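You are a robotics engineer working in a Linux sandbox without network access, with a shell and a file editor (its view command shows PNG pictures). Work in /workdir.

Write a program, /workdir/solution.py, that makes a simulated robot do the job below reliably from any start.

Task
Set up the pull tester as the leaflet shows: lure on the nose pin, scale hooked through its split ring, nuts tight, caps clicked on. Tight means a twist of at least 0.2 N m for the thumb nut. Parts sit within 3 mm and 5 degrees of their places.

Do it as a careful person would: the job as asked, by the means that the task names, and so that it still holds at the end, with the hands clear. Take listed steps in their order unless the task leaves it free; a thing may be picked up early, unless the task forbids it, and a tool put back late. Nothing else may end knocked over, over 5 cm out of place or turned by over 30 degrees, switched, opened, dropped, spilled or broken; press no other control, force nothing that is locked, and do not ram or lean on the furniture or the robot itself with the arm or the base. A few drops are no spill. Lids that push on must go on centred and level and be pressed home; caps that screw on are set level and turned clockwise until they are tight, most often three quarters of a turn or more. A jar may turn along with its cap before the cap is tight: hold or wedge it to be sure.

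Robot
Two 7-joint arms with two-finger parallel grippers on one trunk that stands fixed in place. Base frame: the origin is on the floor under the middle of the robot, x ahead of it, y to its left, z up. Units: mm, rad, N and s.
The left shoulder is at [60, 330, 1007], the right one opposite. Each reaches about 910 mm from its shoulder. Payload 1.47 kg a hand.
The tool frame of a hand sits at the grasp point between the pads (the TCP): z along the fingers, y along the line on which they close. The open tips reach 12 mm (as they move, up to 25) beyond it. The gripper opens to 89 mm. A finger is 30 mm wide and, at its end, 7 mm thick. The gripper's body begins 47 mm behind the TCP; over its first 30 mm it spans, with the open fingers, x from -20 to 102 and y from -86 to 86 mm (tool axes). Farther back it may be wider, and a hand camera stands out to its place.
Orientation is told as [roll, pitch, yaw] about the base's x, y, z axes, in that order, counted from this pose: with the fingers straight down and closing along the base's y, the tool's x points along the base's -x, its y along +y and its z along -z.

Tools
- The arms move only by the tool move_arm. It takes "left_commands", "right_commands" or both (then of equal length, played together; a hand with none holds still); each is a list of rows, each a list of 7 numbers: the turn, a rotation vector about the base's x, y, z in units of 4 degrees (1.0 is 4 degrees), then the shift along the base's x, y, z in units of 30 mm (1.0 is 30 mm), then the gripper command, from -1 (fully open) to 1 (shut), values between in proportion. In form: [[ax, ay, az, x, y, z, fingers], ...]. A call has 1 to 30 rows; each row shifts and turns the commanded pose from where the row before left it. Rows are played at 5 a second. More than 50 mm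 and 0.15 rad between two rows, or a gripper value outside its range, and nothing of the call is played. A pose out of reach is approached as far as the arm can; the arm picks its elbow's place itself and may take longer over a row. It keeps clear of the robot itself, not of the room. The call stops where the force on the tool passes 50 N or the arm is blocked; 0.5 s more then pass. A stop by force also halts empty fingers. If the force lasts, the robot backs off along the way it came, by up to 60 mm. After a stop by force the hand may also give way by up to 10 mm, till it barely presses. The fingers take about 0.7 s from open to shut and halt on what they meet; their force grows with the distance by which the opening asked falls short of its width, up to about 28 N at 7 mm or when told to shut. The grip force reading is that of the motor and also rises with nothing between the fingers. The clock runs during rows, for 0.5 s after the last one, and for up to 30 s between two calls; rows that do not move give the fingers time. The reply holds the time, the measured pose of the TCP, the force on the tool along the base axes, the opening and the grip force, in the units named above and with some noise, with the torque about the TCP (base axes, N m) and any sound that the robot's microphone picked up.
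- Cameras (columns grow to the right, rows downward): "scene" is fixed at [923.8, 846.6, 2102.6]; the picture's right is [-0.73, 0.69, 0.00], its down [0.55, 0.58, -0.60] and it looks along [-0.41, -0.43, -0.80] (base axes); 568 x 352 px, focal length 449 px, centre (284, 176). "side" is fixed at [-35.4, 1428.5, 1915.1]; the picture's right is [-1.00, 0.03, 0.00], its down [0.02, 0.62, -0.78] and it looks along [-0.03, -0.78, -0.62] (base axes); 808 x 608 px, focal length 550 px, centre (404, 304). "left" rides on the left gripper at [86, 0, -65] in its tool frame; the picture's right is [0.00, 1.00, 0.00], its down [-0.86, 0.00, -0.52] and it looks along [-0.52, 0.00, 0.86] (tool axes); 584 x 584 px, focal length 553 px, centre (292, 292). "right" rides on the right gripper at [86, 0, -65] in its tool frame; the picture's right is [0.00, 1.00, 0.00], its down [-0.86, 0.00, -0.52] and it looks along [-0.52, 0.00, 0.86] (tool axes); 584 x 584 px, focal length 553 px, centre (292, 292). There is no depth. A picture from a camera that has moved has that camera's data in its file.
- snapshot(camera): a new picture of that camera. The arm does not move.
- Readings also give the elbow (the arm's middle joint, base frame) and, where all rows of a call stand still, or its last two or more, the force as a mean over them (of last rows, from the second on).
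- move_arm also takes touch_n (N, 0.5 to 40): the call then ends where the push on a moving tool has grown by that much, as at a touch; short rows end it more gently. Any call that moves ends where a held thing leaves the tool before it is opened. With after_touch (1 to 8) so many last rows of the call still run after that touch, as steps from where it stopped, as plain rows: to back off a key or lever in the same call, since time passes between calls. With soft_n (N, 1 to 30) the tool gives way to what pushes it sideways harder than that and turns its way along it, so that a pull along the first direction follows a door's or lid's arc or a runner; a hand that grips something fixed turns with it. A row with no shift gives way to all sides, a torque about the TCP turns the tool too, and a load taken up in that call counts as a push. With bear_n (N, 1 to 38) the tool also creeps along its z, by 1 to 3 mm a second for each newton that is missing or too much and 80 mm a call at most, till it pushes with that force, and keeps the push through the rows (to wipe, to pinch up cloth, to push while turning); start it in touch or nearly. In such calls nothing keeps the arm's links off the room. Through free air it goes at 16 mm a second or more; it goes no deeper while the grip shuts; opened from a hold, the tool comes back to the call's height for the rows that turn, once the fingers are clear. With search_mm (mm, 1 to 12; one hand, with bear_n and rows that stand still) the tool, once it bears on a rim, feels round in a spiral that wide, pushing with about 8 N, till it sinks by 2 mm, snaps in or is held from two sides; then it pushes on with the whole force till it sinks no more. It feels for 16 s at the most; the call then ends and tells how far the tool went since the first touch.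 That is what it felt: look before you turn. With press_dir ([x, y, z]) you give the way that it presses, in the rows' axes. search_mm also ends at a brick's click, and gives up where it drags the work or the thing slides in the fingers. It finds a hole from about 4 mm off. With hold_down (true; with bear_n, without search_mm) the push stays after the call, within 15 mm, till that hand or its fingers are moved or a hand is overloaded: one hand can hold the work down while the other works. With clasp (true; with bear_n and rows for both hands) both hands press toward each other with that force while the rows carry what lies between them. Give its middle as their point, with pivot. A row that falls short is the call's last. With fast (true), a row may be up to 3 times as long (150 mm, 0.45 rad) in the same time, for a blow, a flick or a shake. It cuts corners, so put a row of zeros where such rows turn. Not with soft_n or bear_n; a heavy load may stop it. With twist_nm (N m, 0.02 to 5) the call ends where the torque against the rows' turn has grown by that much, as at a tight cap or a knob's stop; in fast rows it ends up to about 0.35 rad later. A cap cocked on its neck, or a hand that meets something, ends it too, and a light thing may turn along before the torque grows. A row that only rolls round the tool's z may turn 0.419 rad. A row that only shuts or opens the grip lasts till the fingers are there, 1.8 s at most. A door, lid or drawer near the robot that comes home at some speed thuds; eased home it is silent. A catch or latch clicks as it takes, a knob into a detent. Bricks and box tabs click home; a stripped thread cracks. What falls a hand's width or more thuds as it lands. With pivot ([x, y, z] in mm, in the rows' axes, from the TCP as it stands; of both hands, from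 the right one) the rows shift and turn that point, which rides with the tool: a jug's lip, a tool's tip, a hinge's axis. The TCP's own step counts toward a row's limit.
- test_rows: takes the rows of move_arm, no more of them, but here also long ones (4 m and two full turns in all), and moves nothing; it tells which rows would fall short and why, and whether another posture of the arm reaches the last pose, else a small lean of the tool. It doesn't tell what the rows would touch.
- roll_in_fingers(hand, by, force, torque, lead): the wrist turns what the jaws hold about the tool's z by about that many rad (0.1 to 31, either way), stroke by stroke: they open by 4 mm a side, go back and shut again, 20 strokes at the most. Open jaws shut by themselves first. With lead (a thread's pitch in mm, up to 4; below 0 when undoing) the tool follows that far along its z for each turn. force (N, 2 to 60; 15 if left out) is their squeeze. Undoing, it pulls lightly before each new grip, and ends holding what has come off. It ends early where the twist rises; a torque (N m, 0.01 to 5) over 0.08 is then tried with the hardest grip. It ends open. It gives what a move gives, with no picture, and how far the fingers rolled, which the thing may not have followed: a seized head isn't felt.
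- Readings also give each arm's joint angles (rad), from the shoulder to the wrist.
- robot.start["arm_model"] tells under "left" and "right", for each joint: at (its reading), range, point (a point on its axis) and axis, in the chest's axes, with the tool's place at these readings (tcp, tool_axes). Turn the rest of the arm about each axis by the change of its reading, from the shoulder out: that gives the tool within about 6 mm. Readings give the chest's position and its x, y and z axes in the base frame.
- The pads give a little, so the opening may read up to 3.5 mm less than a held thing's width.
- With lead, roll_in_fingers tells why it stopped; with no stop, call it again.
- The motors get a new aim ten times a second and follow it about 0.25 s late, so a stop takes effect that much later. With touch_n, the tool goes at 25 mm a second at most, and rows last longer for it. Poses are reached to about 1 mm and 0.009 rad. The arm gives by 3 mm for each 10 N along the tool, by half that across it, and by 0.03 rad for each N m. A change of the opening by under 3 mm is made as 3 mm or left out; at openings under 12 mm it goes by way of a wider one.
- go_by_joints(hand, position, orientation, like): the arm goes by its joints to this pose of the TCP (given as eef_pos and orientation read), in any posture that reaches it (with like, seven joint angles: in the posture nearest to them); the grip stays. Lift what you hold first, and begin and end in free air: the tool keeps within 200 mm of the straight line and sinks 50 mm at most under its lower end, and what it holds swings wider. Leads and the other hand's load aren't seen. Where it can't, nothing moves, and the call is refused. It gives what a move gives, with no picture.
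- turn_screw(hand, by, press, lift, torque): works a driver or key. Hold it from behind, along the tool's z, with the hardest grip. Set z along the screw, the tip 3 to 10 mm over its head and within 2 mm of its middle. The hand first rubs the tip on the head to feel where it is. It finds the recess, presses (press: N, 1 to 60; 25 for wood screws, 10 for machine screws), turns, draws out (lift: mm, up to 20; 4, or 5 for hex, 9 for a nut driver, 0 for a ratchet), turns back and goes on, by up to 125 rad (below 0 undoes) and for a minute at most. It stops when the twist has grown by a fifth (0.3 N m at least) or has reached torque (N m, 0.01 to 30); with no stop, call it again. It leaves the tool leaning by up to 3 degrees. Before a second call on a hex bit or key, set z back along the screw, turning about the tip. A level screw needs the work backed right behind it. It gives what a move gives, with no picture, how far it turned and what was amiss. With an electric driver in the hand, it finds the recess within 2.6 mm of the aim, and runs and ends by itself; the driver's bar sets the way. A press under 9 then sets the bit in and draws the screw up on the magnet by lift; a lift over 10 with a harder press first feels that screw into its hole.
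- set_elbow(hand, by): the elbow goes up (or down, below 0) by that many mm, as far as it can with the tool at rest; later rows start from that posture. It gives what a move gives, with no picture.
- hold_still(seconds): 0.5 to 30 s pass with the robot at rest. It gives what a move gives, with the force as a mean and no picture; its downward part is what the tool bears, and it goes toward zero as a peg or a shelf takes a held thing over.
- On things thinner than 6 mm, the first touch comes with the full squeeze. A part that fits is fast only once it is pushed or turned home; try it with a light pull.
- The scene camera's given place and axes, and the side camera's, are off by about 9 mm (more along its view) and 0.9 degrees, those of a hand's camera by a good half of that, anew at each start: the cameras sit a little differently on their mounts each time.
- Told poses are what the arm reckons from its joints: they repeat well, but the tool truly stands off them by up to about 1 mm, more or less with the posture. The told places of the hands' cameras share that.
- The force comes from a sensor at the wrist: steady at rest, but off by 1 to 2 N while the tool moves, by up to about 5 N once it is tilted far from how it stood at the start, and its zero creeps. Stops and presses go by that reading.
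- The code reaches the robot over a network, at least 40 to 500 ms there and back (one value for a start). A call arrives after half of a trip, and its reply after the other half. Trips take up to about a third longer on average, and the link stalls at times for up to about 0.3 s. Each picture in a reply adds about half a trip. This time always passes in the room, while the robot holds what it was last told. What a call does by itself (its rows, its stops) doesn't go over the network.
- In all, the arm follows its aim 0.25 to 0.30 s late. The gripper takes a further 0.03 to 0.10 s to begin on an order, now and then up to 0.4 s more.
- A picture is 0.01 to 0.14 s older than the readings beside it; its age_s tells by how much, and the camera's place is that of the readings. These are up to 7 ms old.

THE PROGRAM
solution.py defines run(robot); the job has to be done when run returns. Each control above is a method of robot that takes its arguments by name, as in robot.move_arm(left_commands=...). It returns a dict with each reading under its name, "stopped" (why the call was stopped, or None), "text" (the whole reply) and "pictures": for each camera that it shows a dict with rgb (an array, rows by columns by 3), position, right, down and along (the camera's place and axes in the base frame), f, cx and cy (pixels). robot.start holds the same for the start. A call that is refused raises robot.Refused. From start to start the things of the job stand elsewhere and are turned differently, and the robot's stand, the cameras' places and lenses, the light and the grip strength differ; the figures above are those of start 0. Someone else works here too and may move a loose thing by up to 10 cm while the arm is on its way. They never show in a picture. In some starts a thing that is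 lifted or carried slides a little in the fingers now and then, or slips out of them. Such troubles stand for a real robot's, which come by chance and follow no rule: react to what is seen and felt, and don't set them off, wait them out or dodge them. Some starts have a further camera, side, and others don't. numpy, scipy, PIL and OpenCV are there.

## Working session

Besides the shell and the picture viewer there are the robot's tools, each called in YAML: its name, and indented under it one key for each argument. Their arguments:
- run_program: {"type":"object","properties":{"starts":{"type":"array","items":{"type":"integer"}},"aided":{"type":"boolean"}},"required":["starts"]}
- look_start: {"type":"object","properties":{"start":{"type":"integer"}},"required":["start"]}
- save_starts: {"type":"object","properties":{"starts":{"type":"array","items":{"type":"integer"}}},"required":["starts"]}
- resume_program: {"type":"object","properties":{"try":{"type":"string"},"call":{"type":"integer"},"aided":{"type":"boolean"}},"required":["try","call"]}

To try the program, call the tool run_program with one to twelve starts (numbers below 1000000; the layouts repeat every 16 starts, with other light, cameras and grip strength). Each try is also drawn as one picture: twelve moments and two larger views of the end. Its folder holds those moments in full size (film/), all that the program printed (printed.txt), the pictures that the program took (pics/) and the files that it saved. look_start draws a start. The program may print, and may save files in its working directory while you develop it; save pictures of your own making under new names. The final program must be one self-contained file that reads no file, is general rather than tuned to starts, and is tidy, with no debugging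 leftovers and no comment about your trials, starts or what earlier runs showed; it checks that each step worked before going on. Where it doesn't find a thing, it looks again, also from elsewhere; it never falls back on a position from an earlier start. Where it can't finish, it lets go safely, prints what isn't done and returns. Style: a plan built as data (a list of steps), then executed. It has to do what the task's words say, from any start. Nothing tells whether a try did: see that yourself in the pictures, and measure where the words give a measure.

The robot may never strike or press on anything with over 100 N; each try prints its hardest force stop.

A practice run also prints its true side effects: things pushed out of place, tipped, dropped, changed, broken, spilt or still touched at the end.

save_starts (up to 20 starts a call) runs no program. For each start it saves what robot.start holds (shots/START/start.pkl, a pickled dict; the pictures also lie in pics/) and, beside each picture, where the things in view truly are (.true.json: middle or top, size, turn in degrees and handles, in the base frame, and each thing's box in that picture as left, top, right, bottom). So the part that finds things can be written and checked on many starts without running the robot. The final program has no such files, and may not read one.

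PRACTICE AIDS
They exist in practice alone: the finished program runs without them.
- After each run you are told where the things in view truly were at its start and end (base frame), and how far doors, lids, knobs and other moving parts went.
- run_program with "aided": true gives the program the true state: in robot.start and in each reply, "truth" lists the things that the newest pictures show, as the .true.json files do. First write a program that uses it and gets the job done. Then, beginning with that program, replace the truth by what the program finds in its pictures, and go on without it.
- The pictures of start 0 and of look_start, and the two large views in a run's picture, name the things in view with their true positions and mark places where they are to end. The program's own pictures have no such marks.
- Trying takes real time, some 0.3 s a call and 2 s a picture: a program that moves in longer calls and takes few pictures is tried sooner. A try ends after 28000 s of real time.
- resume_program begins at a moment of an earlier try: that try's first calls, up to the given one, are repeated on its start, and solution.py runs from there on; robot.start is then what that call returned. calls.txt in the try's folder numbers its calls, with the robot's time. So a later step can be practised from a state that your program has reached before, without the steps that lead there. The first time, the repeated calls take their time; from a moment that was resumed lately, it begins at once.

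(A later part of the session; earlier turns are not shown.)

View /workdir/runs/022_start119/film.png

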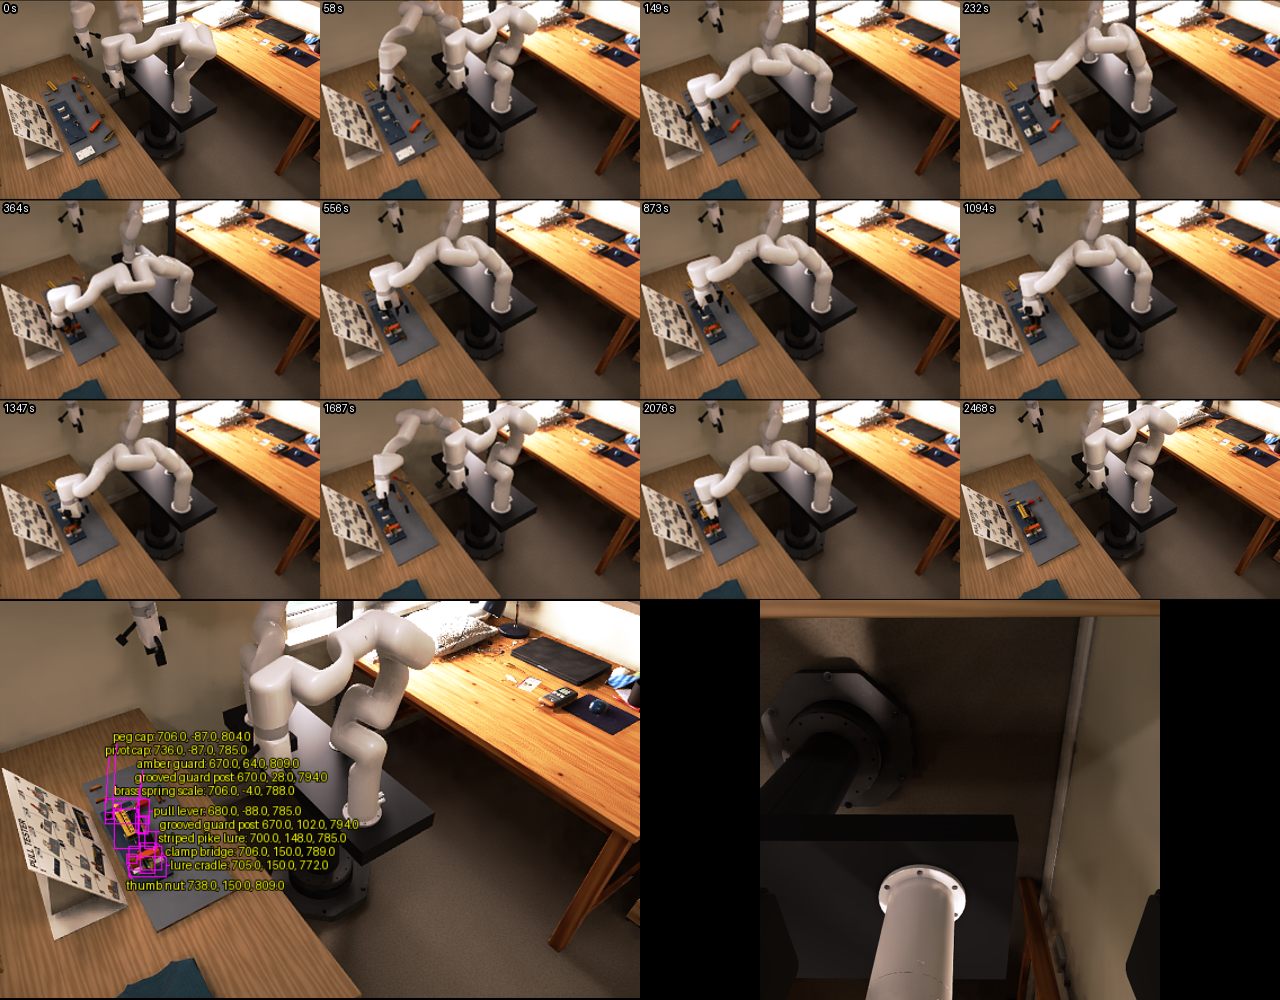

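```bash
cd /workdir && awk '/===== near nut/,/===== lever/' runs/022_start119/mylog.txt | cut -c1-200 | tail -n +132 | grep -v "bed moved\|load slid" | head -70; cat src/d_search.py
```

```text
765 1357s 419c  refit thumb nut at [673.1 149.5 807.9] tilt 12.4 /180 err [ 0.1 -0.5 -1.1] dyaw 0 BAD moved 9.0
765 1357s 419c  sits? off [-0.5 -0.2 -1.9] [ -6.8 -10.4   0. ]
765 1357s 424c  carry left w 25.5 lean 2>-10 tip [5.4 0.  7. ] last
770 1376s 424c  confirm True [ 0.4  0.9 -0.6]
781 1400s 425c    > the left tool went since the first touch: [0.1, 1.1, -12.0] / stopped in row 3 (left hand): it sank and bears again, or is held from two sides; the commanded pose is now the measur
793 1414s 434c  refit thumb nut at [673.3 149.8 807.7] tilt 8.6 /180 err [-0.7 -0.2 -1.3] dyaw 0 BAD moved 8.0
793 1414s 435c  sits? off [ 0.3  0.5 -2. ] [-1.9  8.4 -0. ]
793 1414s 438c  carry left w 25.5 lean -1>-10 tip [5.4 0.  7. ] last
802 1437s 440c    > stopped (left hand): the held thing left the tool; the commanded pose is now the measured one
802 1437s 440c  SETBACK the thumb nut slipped out of the fingers
811 1447s 447c  refit thumb nut at [712.1 115.8 799.2] tilt 71.2 /60 err [-5.9  5.8 23.2] dyaw 0 BAD moved 84.9
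818 1460s 453c  refit thumb nut at [711.5 116.1 800. ] tilt 87.4 /60 err [-6.5  6.1 24. ] dyaw 0 BAD moved 1.1
818 1460s 463c  carry right w 25.5 lean -31>-20 tip [-1.5  0.  13.7] via [589. -20. 763.] tilt 90
824 1485s 464c  confirm False [-0.7 -0.9 -0.1]
824 1485s 464c  SETBACK the thumb nut is no longer where it was
833 1496s 470c  refit thumb nut at [719.8 108.4 777.4] tilt 102.9 /60 err [ 1.8 -1.6  1.4] dyaw 0 BAD moved 25.6
833 1496s 474c  SETBACK no grasp fits the thumb nut where it lies
839 1511s 481c  refit thumb nut at [720.1 108.4 776.8] tilt 94.0 /60 err [ 2.1 -1.6  0.8] dyaw 0 BAD moved 0.4
839 1511s 485c  SETBACK no grasp fits the thumb nut where it lies
846 1530s 493c  refit thumb nut at [722.2 107.9 772.1] tilt 15.2 /60 err [ 4.2 -2.1 -3.9] dyaw 0 BAD moved 2.8
846 1530s 494c  SWEEP []
880 1574s 521c  SHOVE left lean 9 [[730.0, 100.0, 808.0], [730.0, 80.0, 808.0]] DRAG
888 1612s 521c    > 
896 1621s 530c  LOST thumb nut [722. 108. 774.]
899 1633s 539c  LOST thumb nut [722. 108. 774.]
899 1633s 539c  SWEEP ['thumb nut']
931 1675s 553c  found thumb nut [711. 110. 799.] 0.7/0.39
937 1691s 558c  refit thumb nut at [708.2 114.8 794.8] tilt 18.8 /90 err [-6.8  8.8 18.8] dyaw 0 BAD moved 5.8
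937 1691s 560c  carry right w 25.5 lean -38>-40 tip [ 9.6  0.  13. ] last
941 1705s 561c  confirm False [-0.2  0.1  0.1]
941 1705s 561c  SETBACK the thumb nut is no longer where it was
950 1716s 568c  refit thumb nut at [708.8 114.4 794.1] tilt 19.6 /90 err [-6.2  8.4 18.1] dyaw 0 BAD moved 1.2
950 1716s 570c  carry left w 25.5 lean 38>40 tip [-9.6  0.  13. ] last
960 1741s 571c  SETBACK the fingers did not close on the thumb nut
962 1744s 571c  FAILED near nut the near nut could not be fitted
962 1744s 571c  ===== lever


# ---------------------------------------------------------------------------
# Finding things by their colours
# ---------------------------------------------------------------------------

# Against the board's grey, as logarithms: lightness, red over green, green over blue; then the spread of each.
COLOURS = {
    'wood': [(0.0, 0.28, 0.40, 0.3, 0.045, 0.06), (-0.35, 0.37, 0.47, 0.5, 0.06, 0.09)],
    'grey': [(-0.03, 0.0, 0.0, 0.1, 0.035, 0.035), (-0.03, 0.0, 0.0, 0.17, 0.035, 0.035)],
    'blue': [(-0.2, -0.10, -0.11, 0.25, 0.05, 0.05)],
    'cloth': [(-0.45, -0.42, -0.10, 0.35, 0.12, 0.07)],
    'white': [(0.9, 0.0, 0.05, 0.2, 0.05, 0.06), (0.3, 0.06, 0.11, 0.4, 0.04, 0.05)],
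    'black': [(-1.3, 0.04, 0.03, 0.45, 0.08, 0.09), (-1.4, 0.17, 0.19, 0.35, 0.07, 0.08),
              (-0.65, 0.03, 0.02, 0.22, 0.03, 0.03)],
    'steel': [(-0.8, -0.1, -0.1, 0.5, 0.15, 0.15), (0.6, 0.0, 0.0, 0.5, 0.05, 0.06),
              (-0.1, 0.06, 0.08, 0.45, 0.06, 0.08)],
    'paper': [(0.45, 0.10, 0.14, 0.3, 0.05, 0.05), (-0.9, -0.02, 0.02, 0.45, 0.12, 0.14)],
    'red': [(-0.65, 1.53, 0.12, 0.4, 0.18, 0.08)],
    'orange': [(0.2, 0.76, 0.54, 0.2, 0.11, 0.09), (-0.3, 0.93, 0.74, 0.45, 0.09, 0.13)],
    'amber': [(-0.4, 0.64, 0.78, 0.35, 0.13, 0.17), (-0.55, 0.74, 1.1, 0.35, 0.09, 0.18)],
    'brass': [(-0.3, 0.40, 1.2, 0.4, 0.06, 0.2), (0.85, 0.0, 0.6, 0.2, 0.06, 0.3),
              (0.45, 0.18, 1.08, 0.25, 0.12, 0.2), (-1.1, 0.42, 1.05, 0.35, 0.13, 0.32)],
    'dial': [(0.6, 0.14, 0.6, 0.2, 0.07, 0.15), (0.2, 0.27, 0.98, 0.3, 0.08, 0.16), (-0.6, 0.35, 1.0, 0.5, 0.1, 0.3)],
    'yellow': [(0.3, 0.25, 1.15, 0.2, 0.08, 0.22), (-0.25, 0.35, 1.37, 0.45, 0.06, 0.18)],
    'belly': [(-0.25, 0.21, 0.8, 0.35, 0.16, 0.14), (-1.0, 0.1, 0.45, 0.6, 0.15, 0.28)],
    'back': [(-1.3, -0.22, 0.39, 0.45, 0.2, 0.18), (-1.5, 0.0, 0.1, 0.5, 0.1, 0.1)],
}
SHINY = ('brass', 'dial', 'steel')
NEUTRAL = ('grey', 'black')     # their lightness counts against that of the board close by
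TABLE_HEIGHT = 740.0
WORKSPACE = ((700, 0), (420, 850))


@functools.lru_cache(16)
def colour_odds(view, room):
    """For each colour, a picture of the log odds (within -2 and 2) that a pixel has it."""
    r, g, b = np.log(np.float32(view.small / view.lens.grey + 0.08)).transpose(2, 0, 1)
    light = (r + g + b) / 3
    plain = np.exp(3 * light - 200 * ((r - g) ** 2 + (g - b) ** 2)) * (light < 0.45)
    shade = light - cv2.blur(plain * light, (75, 75)) / (cv2.blur(plain, (75, 75)) + 0.02)

    def density(name, row):
        redness = np.where(view.small[..., 0] > 248, np.maximum(r - g, row[1]), r - g)      # red burns out first
        features = zip((shade if name in NEUTRAL else light, redness, g - b), row, row[3:])
        return np.exp(-0.5 * sum(((f - mean) / spread) ** 2 for f, mean, spread in features)) / math.prod(row[3:])

    likely = {name: sum(density(name, row) for row in rows) / len(rows) for name, rows in COLOURS.items()}
    board, bed = (np.float32(view.cover(thing.shape.solids, thing.T, 2)) for thing in (room.board, room.bed))
    common = {'wood': 1 - 0.9 * board, 'grey': board, 'blue': bed, 'cloth': 0.3 * (1 - board)}
    shares = {name: likely[name] * common.get(name, 0.04) for name in COLOURS}
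    total = sum(shares.values())
    odds = {name: np.float16(np.clip(np.log((likely[name] + 0.01) / (total - shares[name] + 1)), -2, 2))
            for name in COLOURS}
    for name in SHINY:
        odds[name][(view.small.min(-1) > 175) & (r + g + b > 1.5) & (odds[name] < 1)] = 1
    odds['any'] = np.zeros(r.shape, np.float16)
    return odds


class Grid:
    """Square cells on the table."""

    def __init__(self, middle, half, cell):
        self.origin, self.cell = np.subtract(middle[:2], half), cell
        self.shape = tuple(int(2 * h / cell) + 1 for h in half)

    def points(self, z):
        cells = np.indices(self.shape).transpose(1, 2, 0)
        return np.dstack([self.origin + cells * self.cell, np.full(self.shape, z)])

    def index(self, points):
        cells = np.rint((points[..., :2] - self.origin) / self.cell).astype(int)
        return np.clip(cells[..., 0], 0, self.shape[0] - 1), np.clip(cells[..., 1], 0, self.shape[1] - 1)

    def chart(self, views, pictures, z):
        """The mean of the views' pictures over the level z, and where it is known; the last channel weighs them."""
        points = self.points(z)
        total = sum(cv2.remap(picture, np.float32(view.project(points) / 2 - 0.25), None, cv2.INTER_LINEAR)
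                    for view, picture in zip(views, pictures))
        return total[..., :-1] / np.maximum(total[..., -1:], 1), np.minimum(total[..., -1], 1)


class Ground(Grid):
    """The height of the table and of these things on it."""

    def __init__(self, table, things):
        super().__init__(*WORKSPACE, 1.0)
        self.table, self.grown = table, {0: np.full(self.shape, table, np.float32)}
        for thing in things:
            for corners, planes in thing.shape.solids:
                self.add(apply(thing.T, corners), planes @ inv(thing.T))
            wires = apply(thing.T, thing.shape.rounds[:, :3])
            np.maximum.at(self.grown[0], self.index(wires), wires[:, 2])

    def add(self, corners, planes):
        cells = np.column_stack(self.index(corners))
        low, high = cells.min(0), cells.max(0) + 1
        inside = np.zeros(high - low, np.uint8)
        cv2.fillConvexPoly(inside, cv2.convexHull(np.int32(cells - low)[:, ::-1]), 1)
        x, y = (self.origin[i] + np.arange(low[i], high[i]) for i in range(2))
        top = np.min([-(a * x[:, None] + b * y + d) / c for a, b, c, d in planes if c > 0.2], axis=0)
        window = self.grown[0][low[0]:high[0], low[1]:high[1]]
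        np.maximum(window, inside * np.clip(top, corners[:, 2].min(), corners[:, 2].max()), out=window)

    def height(self, points, grow=0):
        """The height under the points, with all outlines grown (or shrunk) by so many mm."""
        if grow not in self.grown:
            self.grown[grow] = (cv2.dilate if grow > 0 else cv2.erode)(self.grown[0], disc(abs(grow)))
        return self.grown[grow][self.index(points)]

    def gap(self, points, grow=0):
        """By how much the lowest of the points (last axis but one) clears the ground."""
        return (points[..., 2] - self.height(points, grow)).min(-1)

    def space(self, room):
        """For each cell, how far the bare table or the bare board reaches around it."""
        if 'space' not in self.grown:
            bare = cv2.erode(np.uint8(room.bare), disc(4))[room.grid.index(self.points(0))]
            levels = (bare & (np.abs(self.grown[0] - z) < 0.5) for z in (room.table, room.table + BOARD_THICKNESS))
            self.grown['space'] = sum(cv2.distanceTransform(level, cv2.DIST_L2, 3) for level in levels)
        return self.grown['space']

    def drop(self, points, poses, grow=-4):
        return shifted(poses, -self.gap(apply(poses, points), grow)[..., None] * EZ)


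def disc(radius):
    return cv2.getStructuringElement(cv2.MORPH_ELLIPSE, (2 * radius + 1,) * 2)


def slide(chart, template):
    return cv2.filter2D(np.float32(chart), -1, np.float32(template), borderType=cv2.BORDER_CONSTANT)


def find_board(views):
    """The pose of the board, which with the bed on it is the one large thing that is not the table's warm colour."""
    grid, pictures = Grid(*WORKSPACE, 4.0), []
    for view in views:
        warmth = np.log((view.small[..., 0] + 6.0) / (view.small[..., 2] + 6.0))
        shown = ~view.fingers(6)
        cold = np.clip(np.percentile(warmth[shown], 85) - warmth, 0, 1)
        pictures.append(np.float32(np.dstack([cold * shown, shown])))
    cold, known = grid.chart(views, pictures, TABLE_HEIGHT + 15)
    best, cells = (0, None), Grid((0, 0), (280, 400), grid.cell).points(0)
    for yaw in np.radians(np.arange(-24, 25, 3)):
        local = cells @ rot(yaw * EZ)
        on_board = (np.abs(local[..., :2]) < (120, 350)).all(-1)
        on_bed = (np.abs(local - BED_ON_BOARD)[..., :2] < (50, 180)).all(-1)
        template = 0.66 * on_board + 0.3 * on_bed
        gain = 2 * slide(cold[..., 0], template) - slide(known, template ** 2)
        share = gain.max() / (template ** 2).sum()
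        if share > best[0]:
            place = grid.points(TABLE_HEIGHT + BOARD_THICKNESS)[np.unravel_index(gain.argmax(), gain.shape)]
            best = (share, pose(place, rot(yaw * EZ)))
    return best[1] if best[0] > 0.45 else None


def board_grey(views, board, bed):
    points = apply(board.T, board.shape.patches[(board.shape.colours == 'grey') & (board.shape.patches[:, 5] > 0), :3])
    samples = []
    for view in views:
        pixels = view.project(points)
        u, v = (pixels[view.inside(pixels, 10) & ~view.hidden(points, [bed])] / 2).astype(int).T
        samples.append(view.small[v, u])
    return np.median(np.vstack(samples), axis=0)


class Room:
    """All that has been found: the furniture of the job, the parts, and the stretch of table that parts may lie on."""

    def __init__(self, board, bed):
        self.board, self.bed, self.things = board, bed, [board, bed]
        self.table = board.T[2, 3] - BOARD_THICKNESS
        self.grid = Grid(*WORKSPACE, 4.0)
        self.bare = np.ones(self.grid.shape, bool)

    def without(self, thing):
        return [other for other in self.things if other is not thing]

    def fixed(self):
        return [thing for thing in self.things if thing.home is not None or not thing.kind.holds]

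    def loose(self, but=None):
        return [thing for thing in self.without(but) if thing.home is None and thing.kind.holds]

    def move_bed(self, T):
        self.bed.T = T
        for thing in self.things:
            if thing.home is not None:
                thing.T = T @ thing.home

    def level(self):
        """Takes the heights of board, table and leaflet from the bed, whose edges are the sharpest."""
        self.table = self.bed.T[2, 3] - BED_THICKNESS - BOARD_THICKNESS
        for thing in self.without(self.bed):
            thing.T[2, 3] = self.table + BOARD_THICKNESS * (thing is self.board)

    def add_leaflet(self, views):
        behind = self.board.T @ pose([(255, y, -BOARD_THICKNESS) for y in (-120, 0, 120)])
        leaflet = Thing(LEAFLET, Search(LEAFLET, views, self, []).climb(behind, 22, 0.06, 0, 11)[0])
        fit(views, {leaflet: [5, 5, 0.01, 1e-4, 1e-4, 0.03]}, self.things, ROUGH)
        self.things.append(leaflet)

    def chart_table(self, views):
        """Keeps the board and the wood around it, and so leaves out the floor, the wall and large things."""
        pictures = []
        for view in views:
            covers = [view.cover(thing.shape.solids, thing.T, 2) for thing in self.fixed()]
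            shown = ~np.any([view.fingers(2), *covers], axis=0)
            pictures.append(np.float32(np.dstack([(colour_odds(view, self)['wood'] > 0) * shown, shown])))
        wood = self.grid.chart(views, pictures, self.table)[0][..., 0] > 0.4
        wood = cv2.morphologyEx(np.uint8(wood), cv2.MORPH_OPEN, disc(2)) > 0
        on_board = (np.abs(apply(inv(self.board.T), self.grid.points(0))[..., :2]) < (135, 365)).all(-1)
        self.bare = cv2.erode(cv2.morphologyEx(np.uint8(wood | on_board), cv2.MORPH_CLOSE, disc(12)), disc(1)) > 0

    def off_table(self, view):
        v, u = np.indices(view.small.shape[:2]) * 2 + 0.5
        rays = np.dstack([u - view.centre[0], v - view.centre[1], np.full(u.shape, view.f)]) @ view.T[:3, :3].T
        hits = view.eye + rays * (self.table - view.eye[2]) / np.minimum(rays[..., 2:], -1)
        return ~self.bare[self.grid.index(hits)]


class Search:
    """What some views say about where a part of one kind may be, the other things being where they are.

    Parts that are fitted higher over the bed than `level` lie on it, and not under it."""

    def __init__(self, kind, views, room, others, level=math.inf):
        self.kind, self.room, self.others = kind, room, others
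        self.ground = Ground(room.table, [thing for thing in room.fixed()
                                          if thing in others and (thing.home is None or thing.home[2, 3] < level)])
        self.names, codes = np.unique(kind.shape.colours, return_inverse=True)
        # The shares of its edges that make the part likely, and that leave no doubt. Shadows pass for black.
        self.least, self.ample = 0.42 if 'black' in self.names else 0.27, 0.7 if kind is PIVOT_CAP else 0.55
        self.opacity, self.random = 0.5 if kind is GUARD else 2, np.random.default_rng(0)
        areas, count = kind.shape.patches[:, 6], 2000 if kind is LEAFLET else 240
        picked = np.searchsorted(np.cumsum(areas), (np.arange(count) + self.random.random(count)) / count * areas.sum())
        self.patches, self.codes, self.area = kind.shape.patches[picked], codes[picked], areas.sum() / count
        self.pictures = {view: self.evidence(view) for view in views}
        self.backdrops = {}

    def evidence(self, view):
        """The odds for each of the part's colours, and as last channel how much a pixel counts."""
        odds = colour_odds(view, self.room)
        picture = np.float32(np.dstack([odds[name] for name in self.names] + [odds['any'] + 1]))
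        for thing in self.others:
            if thing.kind is not BOARD and view.inside(view.project(thing.middle), -400):
                taken = view.cover(thing.shape.solids[thing.kind is BED:], thing.T, 2)
                if thing in self.room.fixed() and thing.kind is not LEAFLET:
                    theirs = np.max([odds[name][taken] for name in set(thing.shape.colours) - {'any'}], axis=0)
                    taken[taken] = theirs > picture[taken, :-1][:, self.names != 'any'].max(-1) - 1
                picture[taken] = np.append(np.full(len(self.names), -0.1), 0.2)
        picture[view.fingers(2) | self.room.off_table(view)] = 0
        picture[[0, -1]] = picture[:, [0, -1]] = 0
        return picture

    def backdrop(self, view):
        """Points on the edges of the other things, and how plainly this view shows each."""
        if view not in self.backdrops:
            found = [Edges(view, thing, self.others, 3) for thing in self.others if thing.kind is not LEAFLET]
            points = [apply(edges.thing.T, edges.points) for edges in found]
            plainness = [(edges.misses(0.7)[1] - 0.25) * np.minimum(edges.weights, 1) for edges in found]
            self.backdrops[view] = np.vstack([np.zeros((0, 3)), *points]), np.concatenate([[], *plainness])
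        return self.backdrops[view]

    def seen_through(self, thing, view):
        """How much shows of other things' edges that the part would hide."""
        points, plainness = self.backdrop(view)
        return max(plainness[view.hidden(points, [thing])].sum(), 0)

    def seeing(self, points):
        return [view for view in self.pictures if view.inside(view.project(points), 5).any()]

    def weigh(self, poses):
        """For each pose: the mean odds over what shows, the area that a view shows, and the share that is seen."""
        points = apply(poses, self.patches[:, :3])
        normals = self.patches[:, 3:6] @ np.swapaxes(poses[..., :3, :3], -1, -2)
        odds, area, looks = np.zeros((3,) + points.shape[:-1])
        for view in self.seeing(points[..., ::24, :]):
            facing = np.maximum(dot(normals, unit(view.eye - points)), 0) * self.area
            u, v = np.moveaxis(np.clip(view.project(points) / 2 + 0.25, 0, view.size // 2 - 1).astype(int), -1, 0)
            counts = self.pictures[view][v, u, -1]
            odds += self.pictures[view][v, u, self.codes] * facing
            area += counts * facing
            looks += counts
        odds, area = dot(odds, 1 / np.maximum(looks, 1)), dot(area, 1 / np.maximum(looks, 1))
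        return odds / np.maximum(area, 1), area, np.minimum(looks, 1).mean(-1)

    def score(self, poses):
        odds, area, _ = self.weigh(poses)
        return np.sqrt(area) * (odds - 1 + np.cos(self.kind.leaning(poses)))

    def climb(self, poses, shift, turn, tilt, rounds):
        """Improves each pose by trying many near it, and nearer with each round. Returns them best first."""
        parents = np.repeat(poses[:, None], 4, axis=1)
        for narrow in 0.75 ** np.arange(rounds):
            tried = np.tile(parents, (1, 9, 1, 1))
            steps = self.random.normal(size=tried.shape[:2] + (6,)) * narrow * [shift, shift, 0, tilt, tilt, turn]
            steps *= self.random.random(steps.shape) < 0.6
            steps[:, :4] = 0
            tried = shifted(turned(tried, steps[..., 3:], apply(tried, self.kind.middle)), steps[..., :3])
            tried = self.ground.drop(self.kind.shape.skin, tried)
            scores = self.score(tried)
            parents = np.take_along_axis(tried, np.argsort(-scores, axis=1)[:, :4, None, None], axis=1)
        return parents[np.argsort(-scores.max(1)), 0]

    def guesses(self, middle, half):
        """For the strongest patches of the part's telling colours: the part lying there in each of its ways."""
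        kind, grid = self.kind, Grid(middle, half, 4.0)
        telling = ~np.isin(self.names, ('any', 'steel'))
        marked = self.patches[telling[self.codes], :3]
        anchor, size = marked.mean(0), norm(marked.std(0))
        pictures = [np.dstack([np.maximum(picture[..., :-1][..., telling].max(-1), 0), picture[..., -1]])
                    for picture in self.pictures.values()]
        chart = grid.chart(self.pictures, pictures, self.room.table + 20)[0][..., 0]
        heat = cv2.GaussianBlur(chart, (0, 0), 0.6 * size / grid.cell, borderType=cv2.BORDER_CONSTANT)
        peaks = np.argwhere((heat == cv2.dilate(heat, disc(4))) & (heat > max(0.08, 0.25 * heat.max())))
        found, R = [], rot(np.outer(np.arange(24) * PI / 12, EZ)) @ np.array(kind.rests)[:, None]
        for peak in sorted(peaks, key=lambda peak: -heat[tuple(peak)])[:10]:
            spot = np.append(grid.origin + grid.cell * peak, 0)
            poses = self.ground.drop(kind.shape.skin, pose(spot - R @ anchor, R))
            scores = self.score(poses)
            found.append((scores.max(), poses[np.arange(len(poses)), scores.argmax(1)]))
        return [poses for _, poses in sorted(found, key=lambda pair: -pair[0])]

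    def rested(self, T):
        """The pose that the part tips into from this one, its middle staying over the same spot."""
        turns = np.arange(13) * 2.4
        ways = np.column_stack([np.cos(turns), np.sin(turns), 0 * turns]) * (turns > 0)[:, None]
        angle = 0.06
        for _ in range(30):
            tried = self.ground.drop(self.kind.shape.cloud, turned(T, angle * ways, apply(T, self.kind.middle)), -1)
            best = (apply(tried, self.kind.middle)[:, 2] + 0.02 * (turns > 0)).argmin()
            T, angle, ways = tried[best], angle * (1 if best else 0.5), ways @ rot(0.3 * EZ)
            if angle < 0.01:
                break
        return T

    def sharpen(self, T, passes, resting):
        """The part fitted to the edges near that pose, with marks for the fit."""
        thing = Thing(self.kind, self.rested(self.kind.levelled(T)) if resting else T)
        views = self.seeing(apply(T, thing.shape.hull))
        flat = resting and self.kind.leaning(thing.T) < 0.04
        if flat:
            thing.T = self.ground.drop(thing.shape.cloud, self.kind.levelled(thing.T), -1)
        rise, tilt = (0.01 if self.kind.sheet else 0.2, 0.002) if flat else (0.7, 0.04) if resting else (2, 0.1)
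        fit(views, {thing: [3, 3, rise, tilt, tilt, 0.2]}, self.others, passes)
        borne, due = support(views, thing, self.others)
        borne -= self.opacity * sum(self.seen_through(thing, view) for view in views)
        odds, area, _ = self.weigh(thing.T)
        cloud = apply(thing.T, thing.shape.cloud)
        afloat, sunk = self.ground.gap(cloud, -1), -self.ground.gap(cloud, -4)
        thing.odds, thing.borne, thing.resting = odds, borne / max(due, 40), resting
        thing.merit = (((1 + 0.06 * resting) * borne - 0.33 * due) / max(len(views), 1) + 0.015 * odds * area
                       - 2 * max(min(afloat, 4) - 1, sunk - 1, 0) + 2 * thing.T[2, 2])
        return thing

    def best_of(self, poses, ways, *rivals):
        things = [self.sharpen(T, ROUGH[1:] + FINE, resting) for T in poses for resting in ways]
        return max(things + list(rivals), key=operator.attrgetter('merit'))

    def settle(self, poses):
        """The best of these poses and of others turned from it."""
        pair = [self.best_of(poses, [resting]) for resting in (False, True)]
        best = self.best_of([], [], *pair)
        if best.odds > 0 and best.borne > 0.15:
            if self.kind.leaning(best.T) > 0.04 or best.borne < 0.55:
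                pair[0] = self.best_of([best.T @ shake for shake in self.kind.shakes], [False], pair[0])
            for thing in pair:
                best = self.best_of([thing.T @ twin for twin in self.kind.twins], [thing.resting], thing, best)
            best = self.best_of([best.T], (False, True), best)
        return best

    def likely(self, thing):
        return thing.odds > min(0.3, 1.8 - 4 * thing.borne) and thing.borne > self.least

    def find(self, middle, half, known=()):
        """Goes through the spots where the part may be till it is plainly there, and else takes the likeliest."""
        found = []
        for poses in self.guesses(middle, half) or [()]:
            if len(poses):
                poses = self.climb(self.climb(poses, 6, 0.2, 0.2, 3)[:3], 3, 0.12, 0.15, 8)
                scores = self.score(poses)
                poses = poses[scores >= scores[0] - 0.3 * abs(scores[0])]
            poses, known = [*poses, *known], ()
            found += filter(self.likely, [self.settle(poses)] if poses else [])
            if any(thing.borne > self.ample and thing.odds > 0.7 for thing in found):
                break
        return max(found, key=operator.attrgetter('merit'), default=None)


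def confirm(thing, view, room):
    """Whether one more view shows the part where its earlier views did; if so, it is fitted to them all."""
    others, again = room.without(thing), Thing(thing.kind, thing.T)
    tilt = 0.03 if thing.kind.leaning(thing.T) > 0.02 else 0.002
    fit(thing.views + [view], {again: [1, 1, 0.3, tilt, tilt, 0.02]}, others, ROUGH[1:] + FINE)
    fit([view], {again: [0.5, 0.5, 0.1, 0.002, 0.002, 0.005]}, others, ROUGH[2:] + FINE)
    borne, due = support([view], again, others)
    odds = Search(thing.kind, [view], room, others).weigh(again.T)[0]
    thing.T = again.T
    return borne > due * (0.15 if odds > 0 else 0.42)


def find_in_hand(view, thing, others):
    """The pose of a held part. It counts as slid or turned between the pads only where the picture clearly says so."""
    axes, pads = view.tool[:3, :3], apply(view.tool, 16 * EZ)
    roll = 0.05 if thing.kind is LURE else 0.008

    def fitted(T, spreads, passes):
        guess = Thing(thing.kind, T)
        fit([view], {guess: spreads}, others, passes, axes, lying=False)
        borne, due = support([view], guess, others)
        return borne / (due + 15), due, guess.T

    share, due, still = fitted(thing.T, [0.5, 0.3, 0.5, roll, 0.01, roll], ROUGH[2:] + FINE)
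    loosely = functools.partial(fitted, spreads=[1.5, 0.4, 1.5, roll, 0.03, roll], passes=ROUGH + FINE)
    slides = [*np.diag([4, 4, 0.15]), *np.diag([-4, -4, -0.15]), *np.outer((0, 9, 14, 19), [*-axes[2, ::2], 0])]
    starts = [shifted(turned(thing.T, axes @ (0, turn, 0), pads), axes @ (x, 0, z)) for x, z, turn in slides]
    slid = max(map(loosely, starts), key=operator.itemgetter(0))
    return loosely(slid[2])[2] if slid[0] > share + 0.1 and due > 35 else still
```

```bash
cd /workdir && cat src/b_parts.py; cat dev/rp.py; cat dev/x
```

```text
# ---------------------------------------------------------------------------
# The things of the job. Each part is drawn the way round it sits on the bed.
# ---------------------------------------------------------------------------

SIDES = (-1, 1)
BOARD_THICKNESS, BED_THICKNESS = 10.0, 14.0
BED_ON_BOARD = (60, 23, BED_THICKNESS)
STUD_X, STUD_Y, STUD_TOP = 32, 107, 50
SOCKET_X, SOCKET_YS = -36, (59, -15)
PIVOT = (30, -130, 0)
PEG_X = -30


def board_shape():
    s = Shape(4).box((-120, 120), (-350, 350), (-BOARD_THICKNESS, 0), 'grey', 0.15)
    for y in (-225.2, -295.2):
        s.box((65.5, 104.5), (y - 5.8, y + 5.8), (0, 11), 'wood', 0.15)
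    for i in SIDES:
        s.box((-75 + 3.3 * i, -75 + 10.5 * i), (-150, -100), (0, 11.5), 'wood', 0.15)
    return s.done()


def bed_shape():
    s = Shape().box((-50, 50), (-180, 180), (-BED_THICKNESS, 0), 'blue', 0.2, bevel=1.5)
    for i in SIDES:
        s.lathe((STUD_X * i, STUD_Y, 0), [(0, 2.7), (28, 2.7)], 'steel', rims=())
        s.lathe((STUD_X * i, STUD_Y, 0), [(28, 2.9), (STUD_TOP - 1, 2.9), (STUD_TOP, 2.1)], 'steel', rims=(-1,))
        for y in SOCKET_YS:
            s.box((SOCKET_X - 12, SOCKET_X + 12), (y + 9.3 * i, y + 12 * i), (0, 12.6), 'steel')
            s.box((SOCKET_X + 9.3 * i, SOCKET_X + 12 * i), (y - 9.3, y + 9.3), (0, 12.6), 'steel')
    for y in (-10, -94):
        s.box((-20.1, 20.1), (y - 7, y + 7), (0, 18.2), 'white')
        for i in SIDES:
            s.box((16 * i, 20.1 * i), (y - 7, y + 7), (18.2, 24.5), 'white')
    s.lathe((0, 162.5, 0), [(0, 4.7), (16, 4.7)], 'steel').lathe((0, 162.5, 0), [(16, 1.2), (28.5, 1.2)], 'steel')
    s.lathe(PIVOT, [(0, 3.85), (21.3, 3.85)], 'steel').lathe((-37.7, -116.2, 0), [(0, 2.4), (10, 2.4)], 'steel')
    return s.done()


def leaflet_shape():
    return Shape(7).tent(96.5, 210, 265, 'paper').done()


def cradle_shape():
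    s = Shape().box((-44, 44), (-28, 28), (0, 12), 'white')
    for i in SIDES:
        s.hole((STUD_X * i, 0, 12), 3.3).hole((STUD_X * i, 0, 0), 3.3, up=-1)
        for j in SIDES:
            s.box((16 * i, 19 * i), (16 * j, 28 * j), (12, 17), 'white')
    return s.done()


def lure_shape():
    profile = [(-47, 2.6), (-38, 5.0), (-26, 7.6), (-12, 10.8), (2, 12.8), (16, 13.8), (26, 13.4), (36, 11.9),
               (44, 9.9), (50, 6.2), (53, 2.8), (54.5, 0.5)]
    s = Shape().lathe((0, 0, 0), profile, 'belly', axes=[0.66 * EZ, EX, EY], rims=())
    s.paint(lambda p: p[0] > -1, 'back')
    return s.ring((0, 58.5, 0), 4.15, 1.05).ring((0, -56.25, 0), 5.8, 1.2).done()


def bridge_shape():
    s = Shape().box((-43, 43), (-10.9, 10.9), (18.3, 26.2), 'orange')
    for i in SIDES:
        s.box((21.2 * i, 43 * i), (-10.9, 10.9), (0, 18.3), 'orange')
        s.hole((STUD_X * i, 0, 26.2), 3.4).hole((STUD_X * i, 0, 0), 3.4, up=-1)
    return s.done()


def nut_shape():
    s = Shape(1.5).lathe((0, 0, 0), [(0, 8), (3.8, 8)], 'brass', weight=0.5)
    s.lathe((0, 0, 0), [(3.8, 11.9), (4.8, 12.85), (13, 12.85), (14, 11.9)], 'brass')
    return s.hole((0, 0, 14), 3.4).hole((0, 0, 0), 3.4, up=-1).done()


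def lever_shape():
    s = Shape().box((-84.8, 12), (-9.85, 9.85), (0, 11.8), 'steel')
    s.box((-124.7, -84.8), (-10.8, 10.8), (0, 15.3), 'red', bevel=2.5)
    s.lathe((PEG_X, 0, 0), [(11.8, 7.45), (24, 7.45)], 'steel').lathe((PEG_X, 0, 0), [(24, 3.35), (42, 3.35)], 'steel')
    return s.hole((0, 0, 11.8), 4.47).done()


def cap_shape(colour, bore):
    s = Shape(1.5).lathe((0, 0, 0), [(0, 9.5), (13.7, 9.5), (15.3, 6), (16, 1)], colour, rims=(0, 1))
    return s.hole((0, 0, 0), bore, up=-1, weight=3).done()


def scale_shape():
    s = Shape().box((-14, 14), (-62, 62), (0, 16), 'brass').line(-1.5, (-44, 54), 16, 0.7).line(1.1, (-44, 54), 16, 0.7)
    s.paint(lambda p: p[2] > 15.9, 'dial')
    s.ring((0, -80, 8), 8.45, 2.5).wire([(0, -62, 8), (0, -70.5, 8)], 1.25)
    return s.wire([(0, 62, 8.3), (0, 94, 8.3), (0, 97.4, 5), (0, 97.8, -4.4), (0, 97, -8.7)], 1, 1.5).done()


def post_shape():
    s = Shape(1.5).box((-7.9, 7.9), (-1.7, 7.9), (0, 60), 'black', 0.4)
    s.box((-2.45, 2.45), (-7.9, -1.7), (0, 14), 'black', 0.4)
    for i in SIDES:
        s.box((2.45 * i, 7.9 * i), (-7.9, -1.7), (0, 58), 'black', 0.4)
        s.box((3.5 * i, 7.9 * i), (-7.9, -1.7), (58, 60), 'black', 0.4)
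    s.stress(lambda p: abs(p[2] - 30) > 29.9, 2.2)      # its ends tell best which way the groove faces
    return s.done()


def guard_shape():
    s = Shape().box((-2.05, 2.05), (-34.4, 34.4), (0, 62), 'amber')
    s.stress(lambda crease: abs(crease[3]) > 0.9, 12)       # seen edge on, only its corners tell where it ends
    return s.done()


class Kind:
    """What is known of a sort of part.

    rests: the directions that may point up where it lies;  spins: in how many turns about its z it is the same;
    twins: the turns about `middle` after which it looks nearly the same;
    holds: closing axis, width, and middle and half size of the faces that the pads may take;
    rolls: (rest, lean) for a part that is let go leaning, and then tips the rest of the way;
    sheet: the thickness along x of a plain sheet, which is also the same upside down."""

    def __init__(self, name, shape, middle, rests=(), holds=(), spins=1, twins=(), rolls=(), sheet=0.0):
        self.name, self.shape, self.middle = name, shape, np.array(middle, float)
        self.holds, self.rolls, self.round, self.sheet = holds, rolls, spins > 2, sheet
        self.rests = [rot(swing(np.array(up, float), EZ)) for up in rests]
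        self.spins = pose(R=rot(np.outer(np.arange(spins) * 2 * PI / spins, EZ)))
        if sheet:
            self.spins = np.vstack([self.spins, turned(self.spins, PI * EX, self.middle)])
        self.twins = [turned(np.eye(4), turn, self.middle) for turn in twins]
        if self.round:
            heights, turns = np.linspace(-0.98, 0.98, 60), 2.4 * np.arange(60)
            shakes = np.arccos(heights)[:, None] * np.column_stack([np.cos(turns), np.sin(turns), 0 * turns])
        else:
            shakes = [angle * axis for axis in np.eye(3) for angle in (-0.35, -0.15, 0.15, 0.35)]
            shakes += list(np.outer(np.arange(1, 12) * PI / 6, np.eye(3)[np.ptp(shape.hull, axis=0).argmax()]))
        self.shakes = [turned(np.eye(4), turn, self.middle) for turn in shakes]
        ups = np.array(rests or [EZ], float)
        self.ups = np.vstack([ups @ spin[:3, :3] for spin in self.spins])

    def leaning(self, poses):
        """The angle by which the part is off lying flat."""
        return np.arccos(np.clip((poses[..., 2, :3] @ self.ups.T).max(-1), -1, 1))

    def levelled(self, T):
        up = self.ups[(self.ups @ T[2, :3]).argmax()]
        if self.round and up[2] == 0:
            up = unit(T[2, :3] * (1, 1, 0))
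        return turned(T, swing(T[:3, :3] @ up, EZ), apply(T, self.middle))


FLIPS = (PI * EX, PI * EY, PI * EZ)
ANY_WAY = (EZ, EX, -EZ)
TO_UPRIGHT = [(0, rot(i * PI / 4 * EZ) @ (0.45 * EX)) for i in range(8)]
QUARTERS = [rotvec(rot(i * PI / 2 * EZ) @ rot(j * PI * EX)) for j in range(2) for i in range(4)][1:]

BOARD = Kind('board', board_shape(), (0, 0, 0))
BED = Kind('bed', bed_shape(), (0, 0, 0))
LEAFLET = Kind('leaflet', leaflet_shape(), (-96, 0, 0))
CRADLE = Kind('cradle', cradle_shape(), (0, 0, 6), (EZ, -EZ, EX), [(EY, 56, (0, 0, 6), (15, 0, 6))],
              spins=2, twins=FLIPS[:1])
LURE = Kind('lure', lure_shape(), (0, 12, 0), (EZ, -EZ), [(EX, 27.6, (0, 13, 0), (0, 10, 3))],
            twins=FLIPS[1:2], rolls=[(0, 1.25 * i * EX) for i in SIDES])
BRIDGE = Kind('bridge', bridge_shape(), (0, 0, 14), (EZ, EY, EX, -EZ),
              [(EY, 21.8, (0, 0, 22.2), (20, 0, 4))]
              + [(EY, 21.8, (32 * i, 0, 16), (11, 0, 10)) for i in SIDES]
              + [(EZ, 26.2, (32 * i, 0, 13.1), (11, 11, 0)) for i in SIDES], spins=2, twins=FLIPS[:1])
NUT = Kind('thumb nut', nut_shape(), (0, 0, 8.9), ANY_WAY, [(EY, 25.5, (0, 0, 8.9), (1.5, 0, 4.5))],
           spins=24, twins=FLIPS[:1], rolls=TO_UPRIGHT)
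LEVER = Kind('lever', lever_shape(), (-45, 0, 7), (EZ, EY, -EY),
             [(EY, 19.7, (x, 0, 6), (15, 0, 6)) for x in (-5, -22, -45)] + [(EY, 21.6, (-103, 0, 8), (15, 0, 5))]
             + [(EZ, 11.8, (-61, 0, 5.9), (15, 10, 0))], rolls=[(0, 0.7 * i * EX) for i in SIDES])
PIVOT_CAP, PEG_CAP = (Kind(name, cap_shape(colour, bore), (0, 0, 7.5), ANY_WAY, [(EY, 19, (0, 0, 7), (1, 0, 6.5))],
                           spins=24, twins=FLIPS[:1], rolls=TO_UPRIGHT + [(1, 0.4 * i * EY) for i in SIDES])
                      for name, colour, bore in (('pivot cap', 'black', 4.25), ('peg cap', 'yellow', 3.9)))
SCALE = Kind('scale', scale_shape(), (0, 0, 8), (EZ, EX, -EX, -EZ),
             [(EX, 28, (0, y, 8), (0, 15, 8)) for y in (-40, -12, 0, 12, 40)]
             + [(EZ, 16, (x, y, 8), (7, 15, 0)) for x in (-7, 7) for y in (-25, 0, 25)],
             twins=FLIPS, rolls=[(0, 0.7 * i * EY) for i in SIDES])
POST = Kind('post', post_shape(), (0, 0, 30), (EZ, EX, -EX, EY, -EY, -EZ),
            [(EX, 15.8, (0, 0, z), (0, 8, 10)) for z in (14, 34, 50)]
            + [(EY, 15.8, (0, 0, z), (8, 0, 10)) for z in (14, 34, 50)], twins=QUARTERS)
GUARD = Kind('guard', guard_shape(), (0, 0, 31), (EZ, EX),
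             [(EX, 3.9, (0, 0, 50), (0, 15, 12)), (EY, 68.8, (0, 0, 54), (1.8, 0, 8)),
              (EZ, 62, (0, 0, 31), (1.8, 15, 0))],
             spins=2, twins=[PI / 2 * EX], sheet=4.1)


class Thing:
    """A body in the room.

    home: its pose on the bed, once it has been fitted there;  views: those in which it was last seen closely;
    caught: whether a thread or a catch holds it;  fast: whether it is tight, or has clicked home.
    A search marks it with `odds` for its colours, the share of its edges that is `borne` out, and a `merit` in all;
    resting: whether the search took it to lie as its weight would have it."""

    def __init__(self, kind, T):
        self.kind, self.shape, self.T = kind, kind.shape, T
        self.home, self.views, self.caught, self.fast = None, [], False, False
        self.odds, self.borne, self.merit, self.resting = 0.0, 0.0, 0.0, False

    @property
    def middle(self):
        return apply(self.T, self.kind.middle)
"""offline replay helpers"""
from off import *
import sol,mk,glob
exec(open('/workdir/dev/hooks.py').read().split('def _event')[0])
class Run:
    def __init__(s,run,upto=10**9):
        if isinstance(run,int): run=os.path.basename(glob.glob('/workdir/runs/%03d_*'%run)[0])
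        s.V={}; s.E=[]
        for e in mk.events(run):
            if e['what']=='view':
                s.V[e['n']]=e
                if e['n']>upto: break
            else: s.E.append(e)
        if 'tool' not in next(iter(s.V.values())):
            for k,l in zip(('left','right'),s.E[-1]['state']['lens']):
                b=np.array(l[3]); W=[s.V[n] for n in sorted(s.V) if s.V[n]['arm']==k]
                R=np.array([np.stack([w['pic'][x] for x in('right','down','along')],1)@CAMERA[:3,:3].T for w in W])
                A=np.concatenate([R,np.tile(np.eye(3),(len(R),1,1))],2); x=np.linalg.lstsq(A[:len(b)].reshape(-1,6),b.ravel(),rcond=None)[0]
                for w,r,a in zip(W,R,A): u,_,vt=np.linalg.svd(r); w['tool']=pose(w['pic']['position']-r@CAMERA[:3,3]-a@x,u@vt)
    def ev(s,what,n,i=0): return [e for e in s.E if e['what']==what and e['state']['n']==n][i]
    def job(s,e):
        class R: Refused=KeyError; start={'chest position':np.array([0,0,1006.9])}
        j=Job(R); _restore(j,e['state']); _D.truth=e['truth']; s.j=j; return j
    def view(s,n,j=None):
        e=s.V[n]; j=j or s.j; rgb=cv2.imdecode(e['png'],1)
        v=View(dict(e['pic'],rgb=rgb),j.arms[e['arm']=='right'].lens,e['tool'],e['w']); v.rgb=rgb; v.n=n; v.truth=e['truth']; return v
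    def load(s,what,n,i=0):
        e=s.ev(what,n,i); j=s.job(e); V=[s.view(k) for k in e.get('views',[])]
        return e,j,V,(j.room.things[e['thing']] if 'thing' in e else None)
cmp=_cmp; D=_D; NAMES=_NAMES; KINDS=_KINDS
def show(ims,f='/tmp/o.png',cols=3):
    while len(ims)%cols and len(ims)>cols: ims=ims+[ims[0]*0]
    cv2.imwrite(f,np.vstack([np.hstack(ims[i:i+cols]) for i in range(0,len(ims),cols)]))
def recal(run,upto=10**9):
    """run with the current calibration; returns r, redo"""
    import t9
    r=Run(run,upto); f='/tmp/cal_%s.pkl'%run
    if not os.path.exists(f):
        j,_,_=t9.survey(r,False); pickle.dump(([a.lens for a in j.arms],j.room.table),open(f,'wb'))
    lens,table=pickle.load(open(f,'rb'))
    def redo(what,n,i=0):
        e=r.ev(what,n,i); j=r.job(e)
        for a,l in zip(j.arms,lens): a.lens=l
        j.room.bed.T[2,3]=table+24; j.room.board.T[2,3]=table+10; j.room.table=table
        V=[r.view(k) for k in e['views']]; j.refit_bed(V); D.truth=list({(t['name'],tuple(t['centre'])):t for v in V for t in v.truth}.values())
        return e,j,V,j.room.things[e['thing']]
    return r,redo
#!/bin/bash
# x [timeout] < script
cd /workdir/dev; f=$(mktemp /tmp/xXXXX.py); (echo "import sys; sys.path.insert(0,'/workdir/dev')"; echo "from rp import *"; cat) > $f; timeout ${1:-500} python3 $f; rm $f
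```

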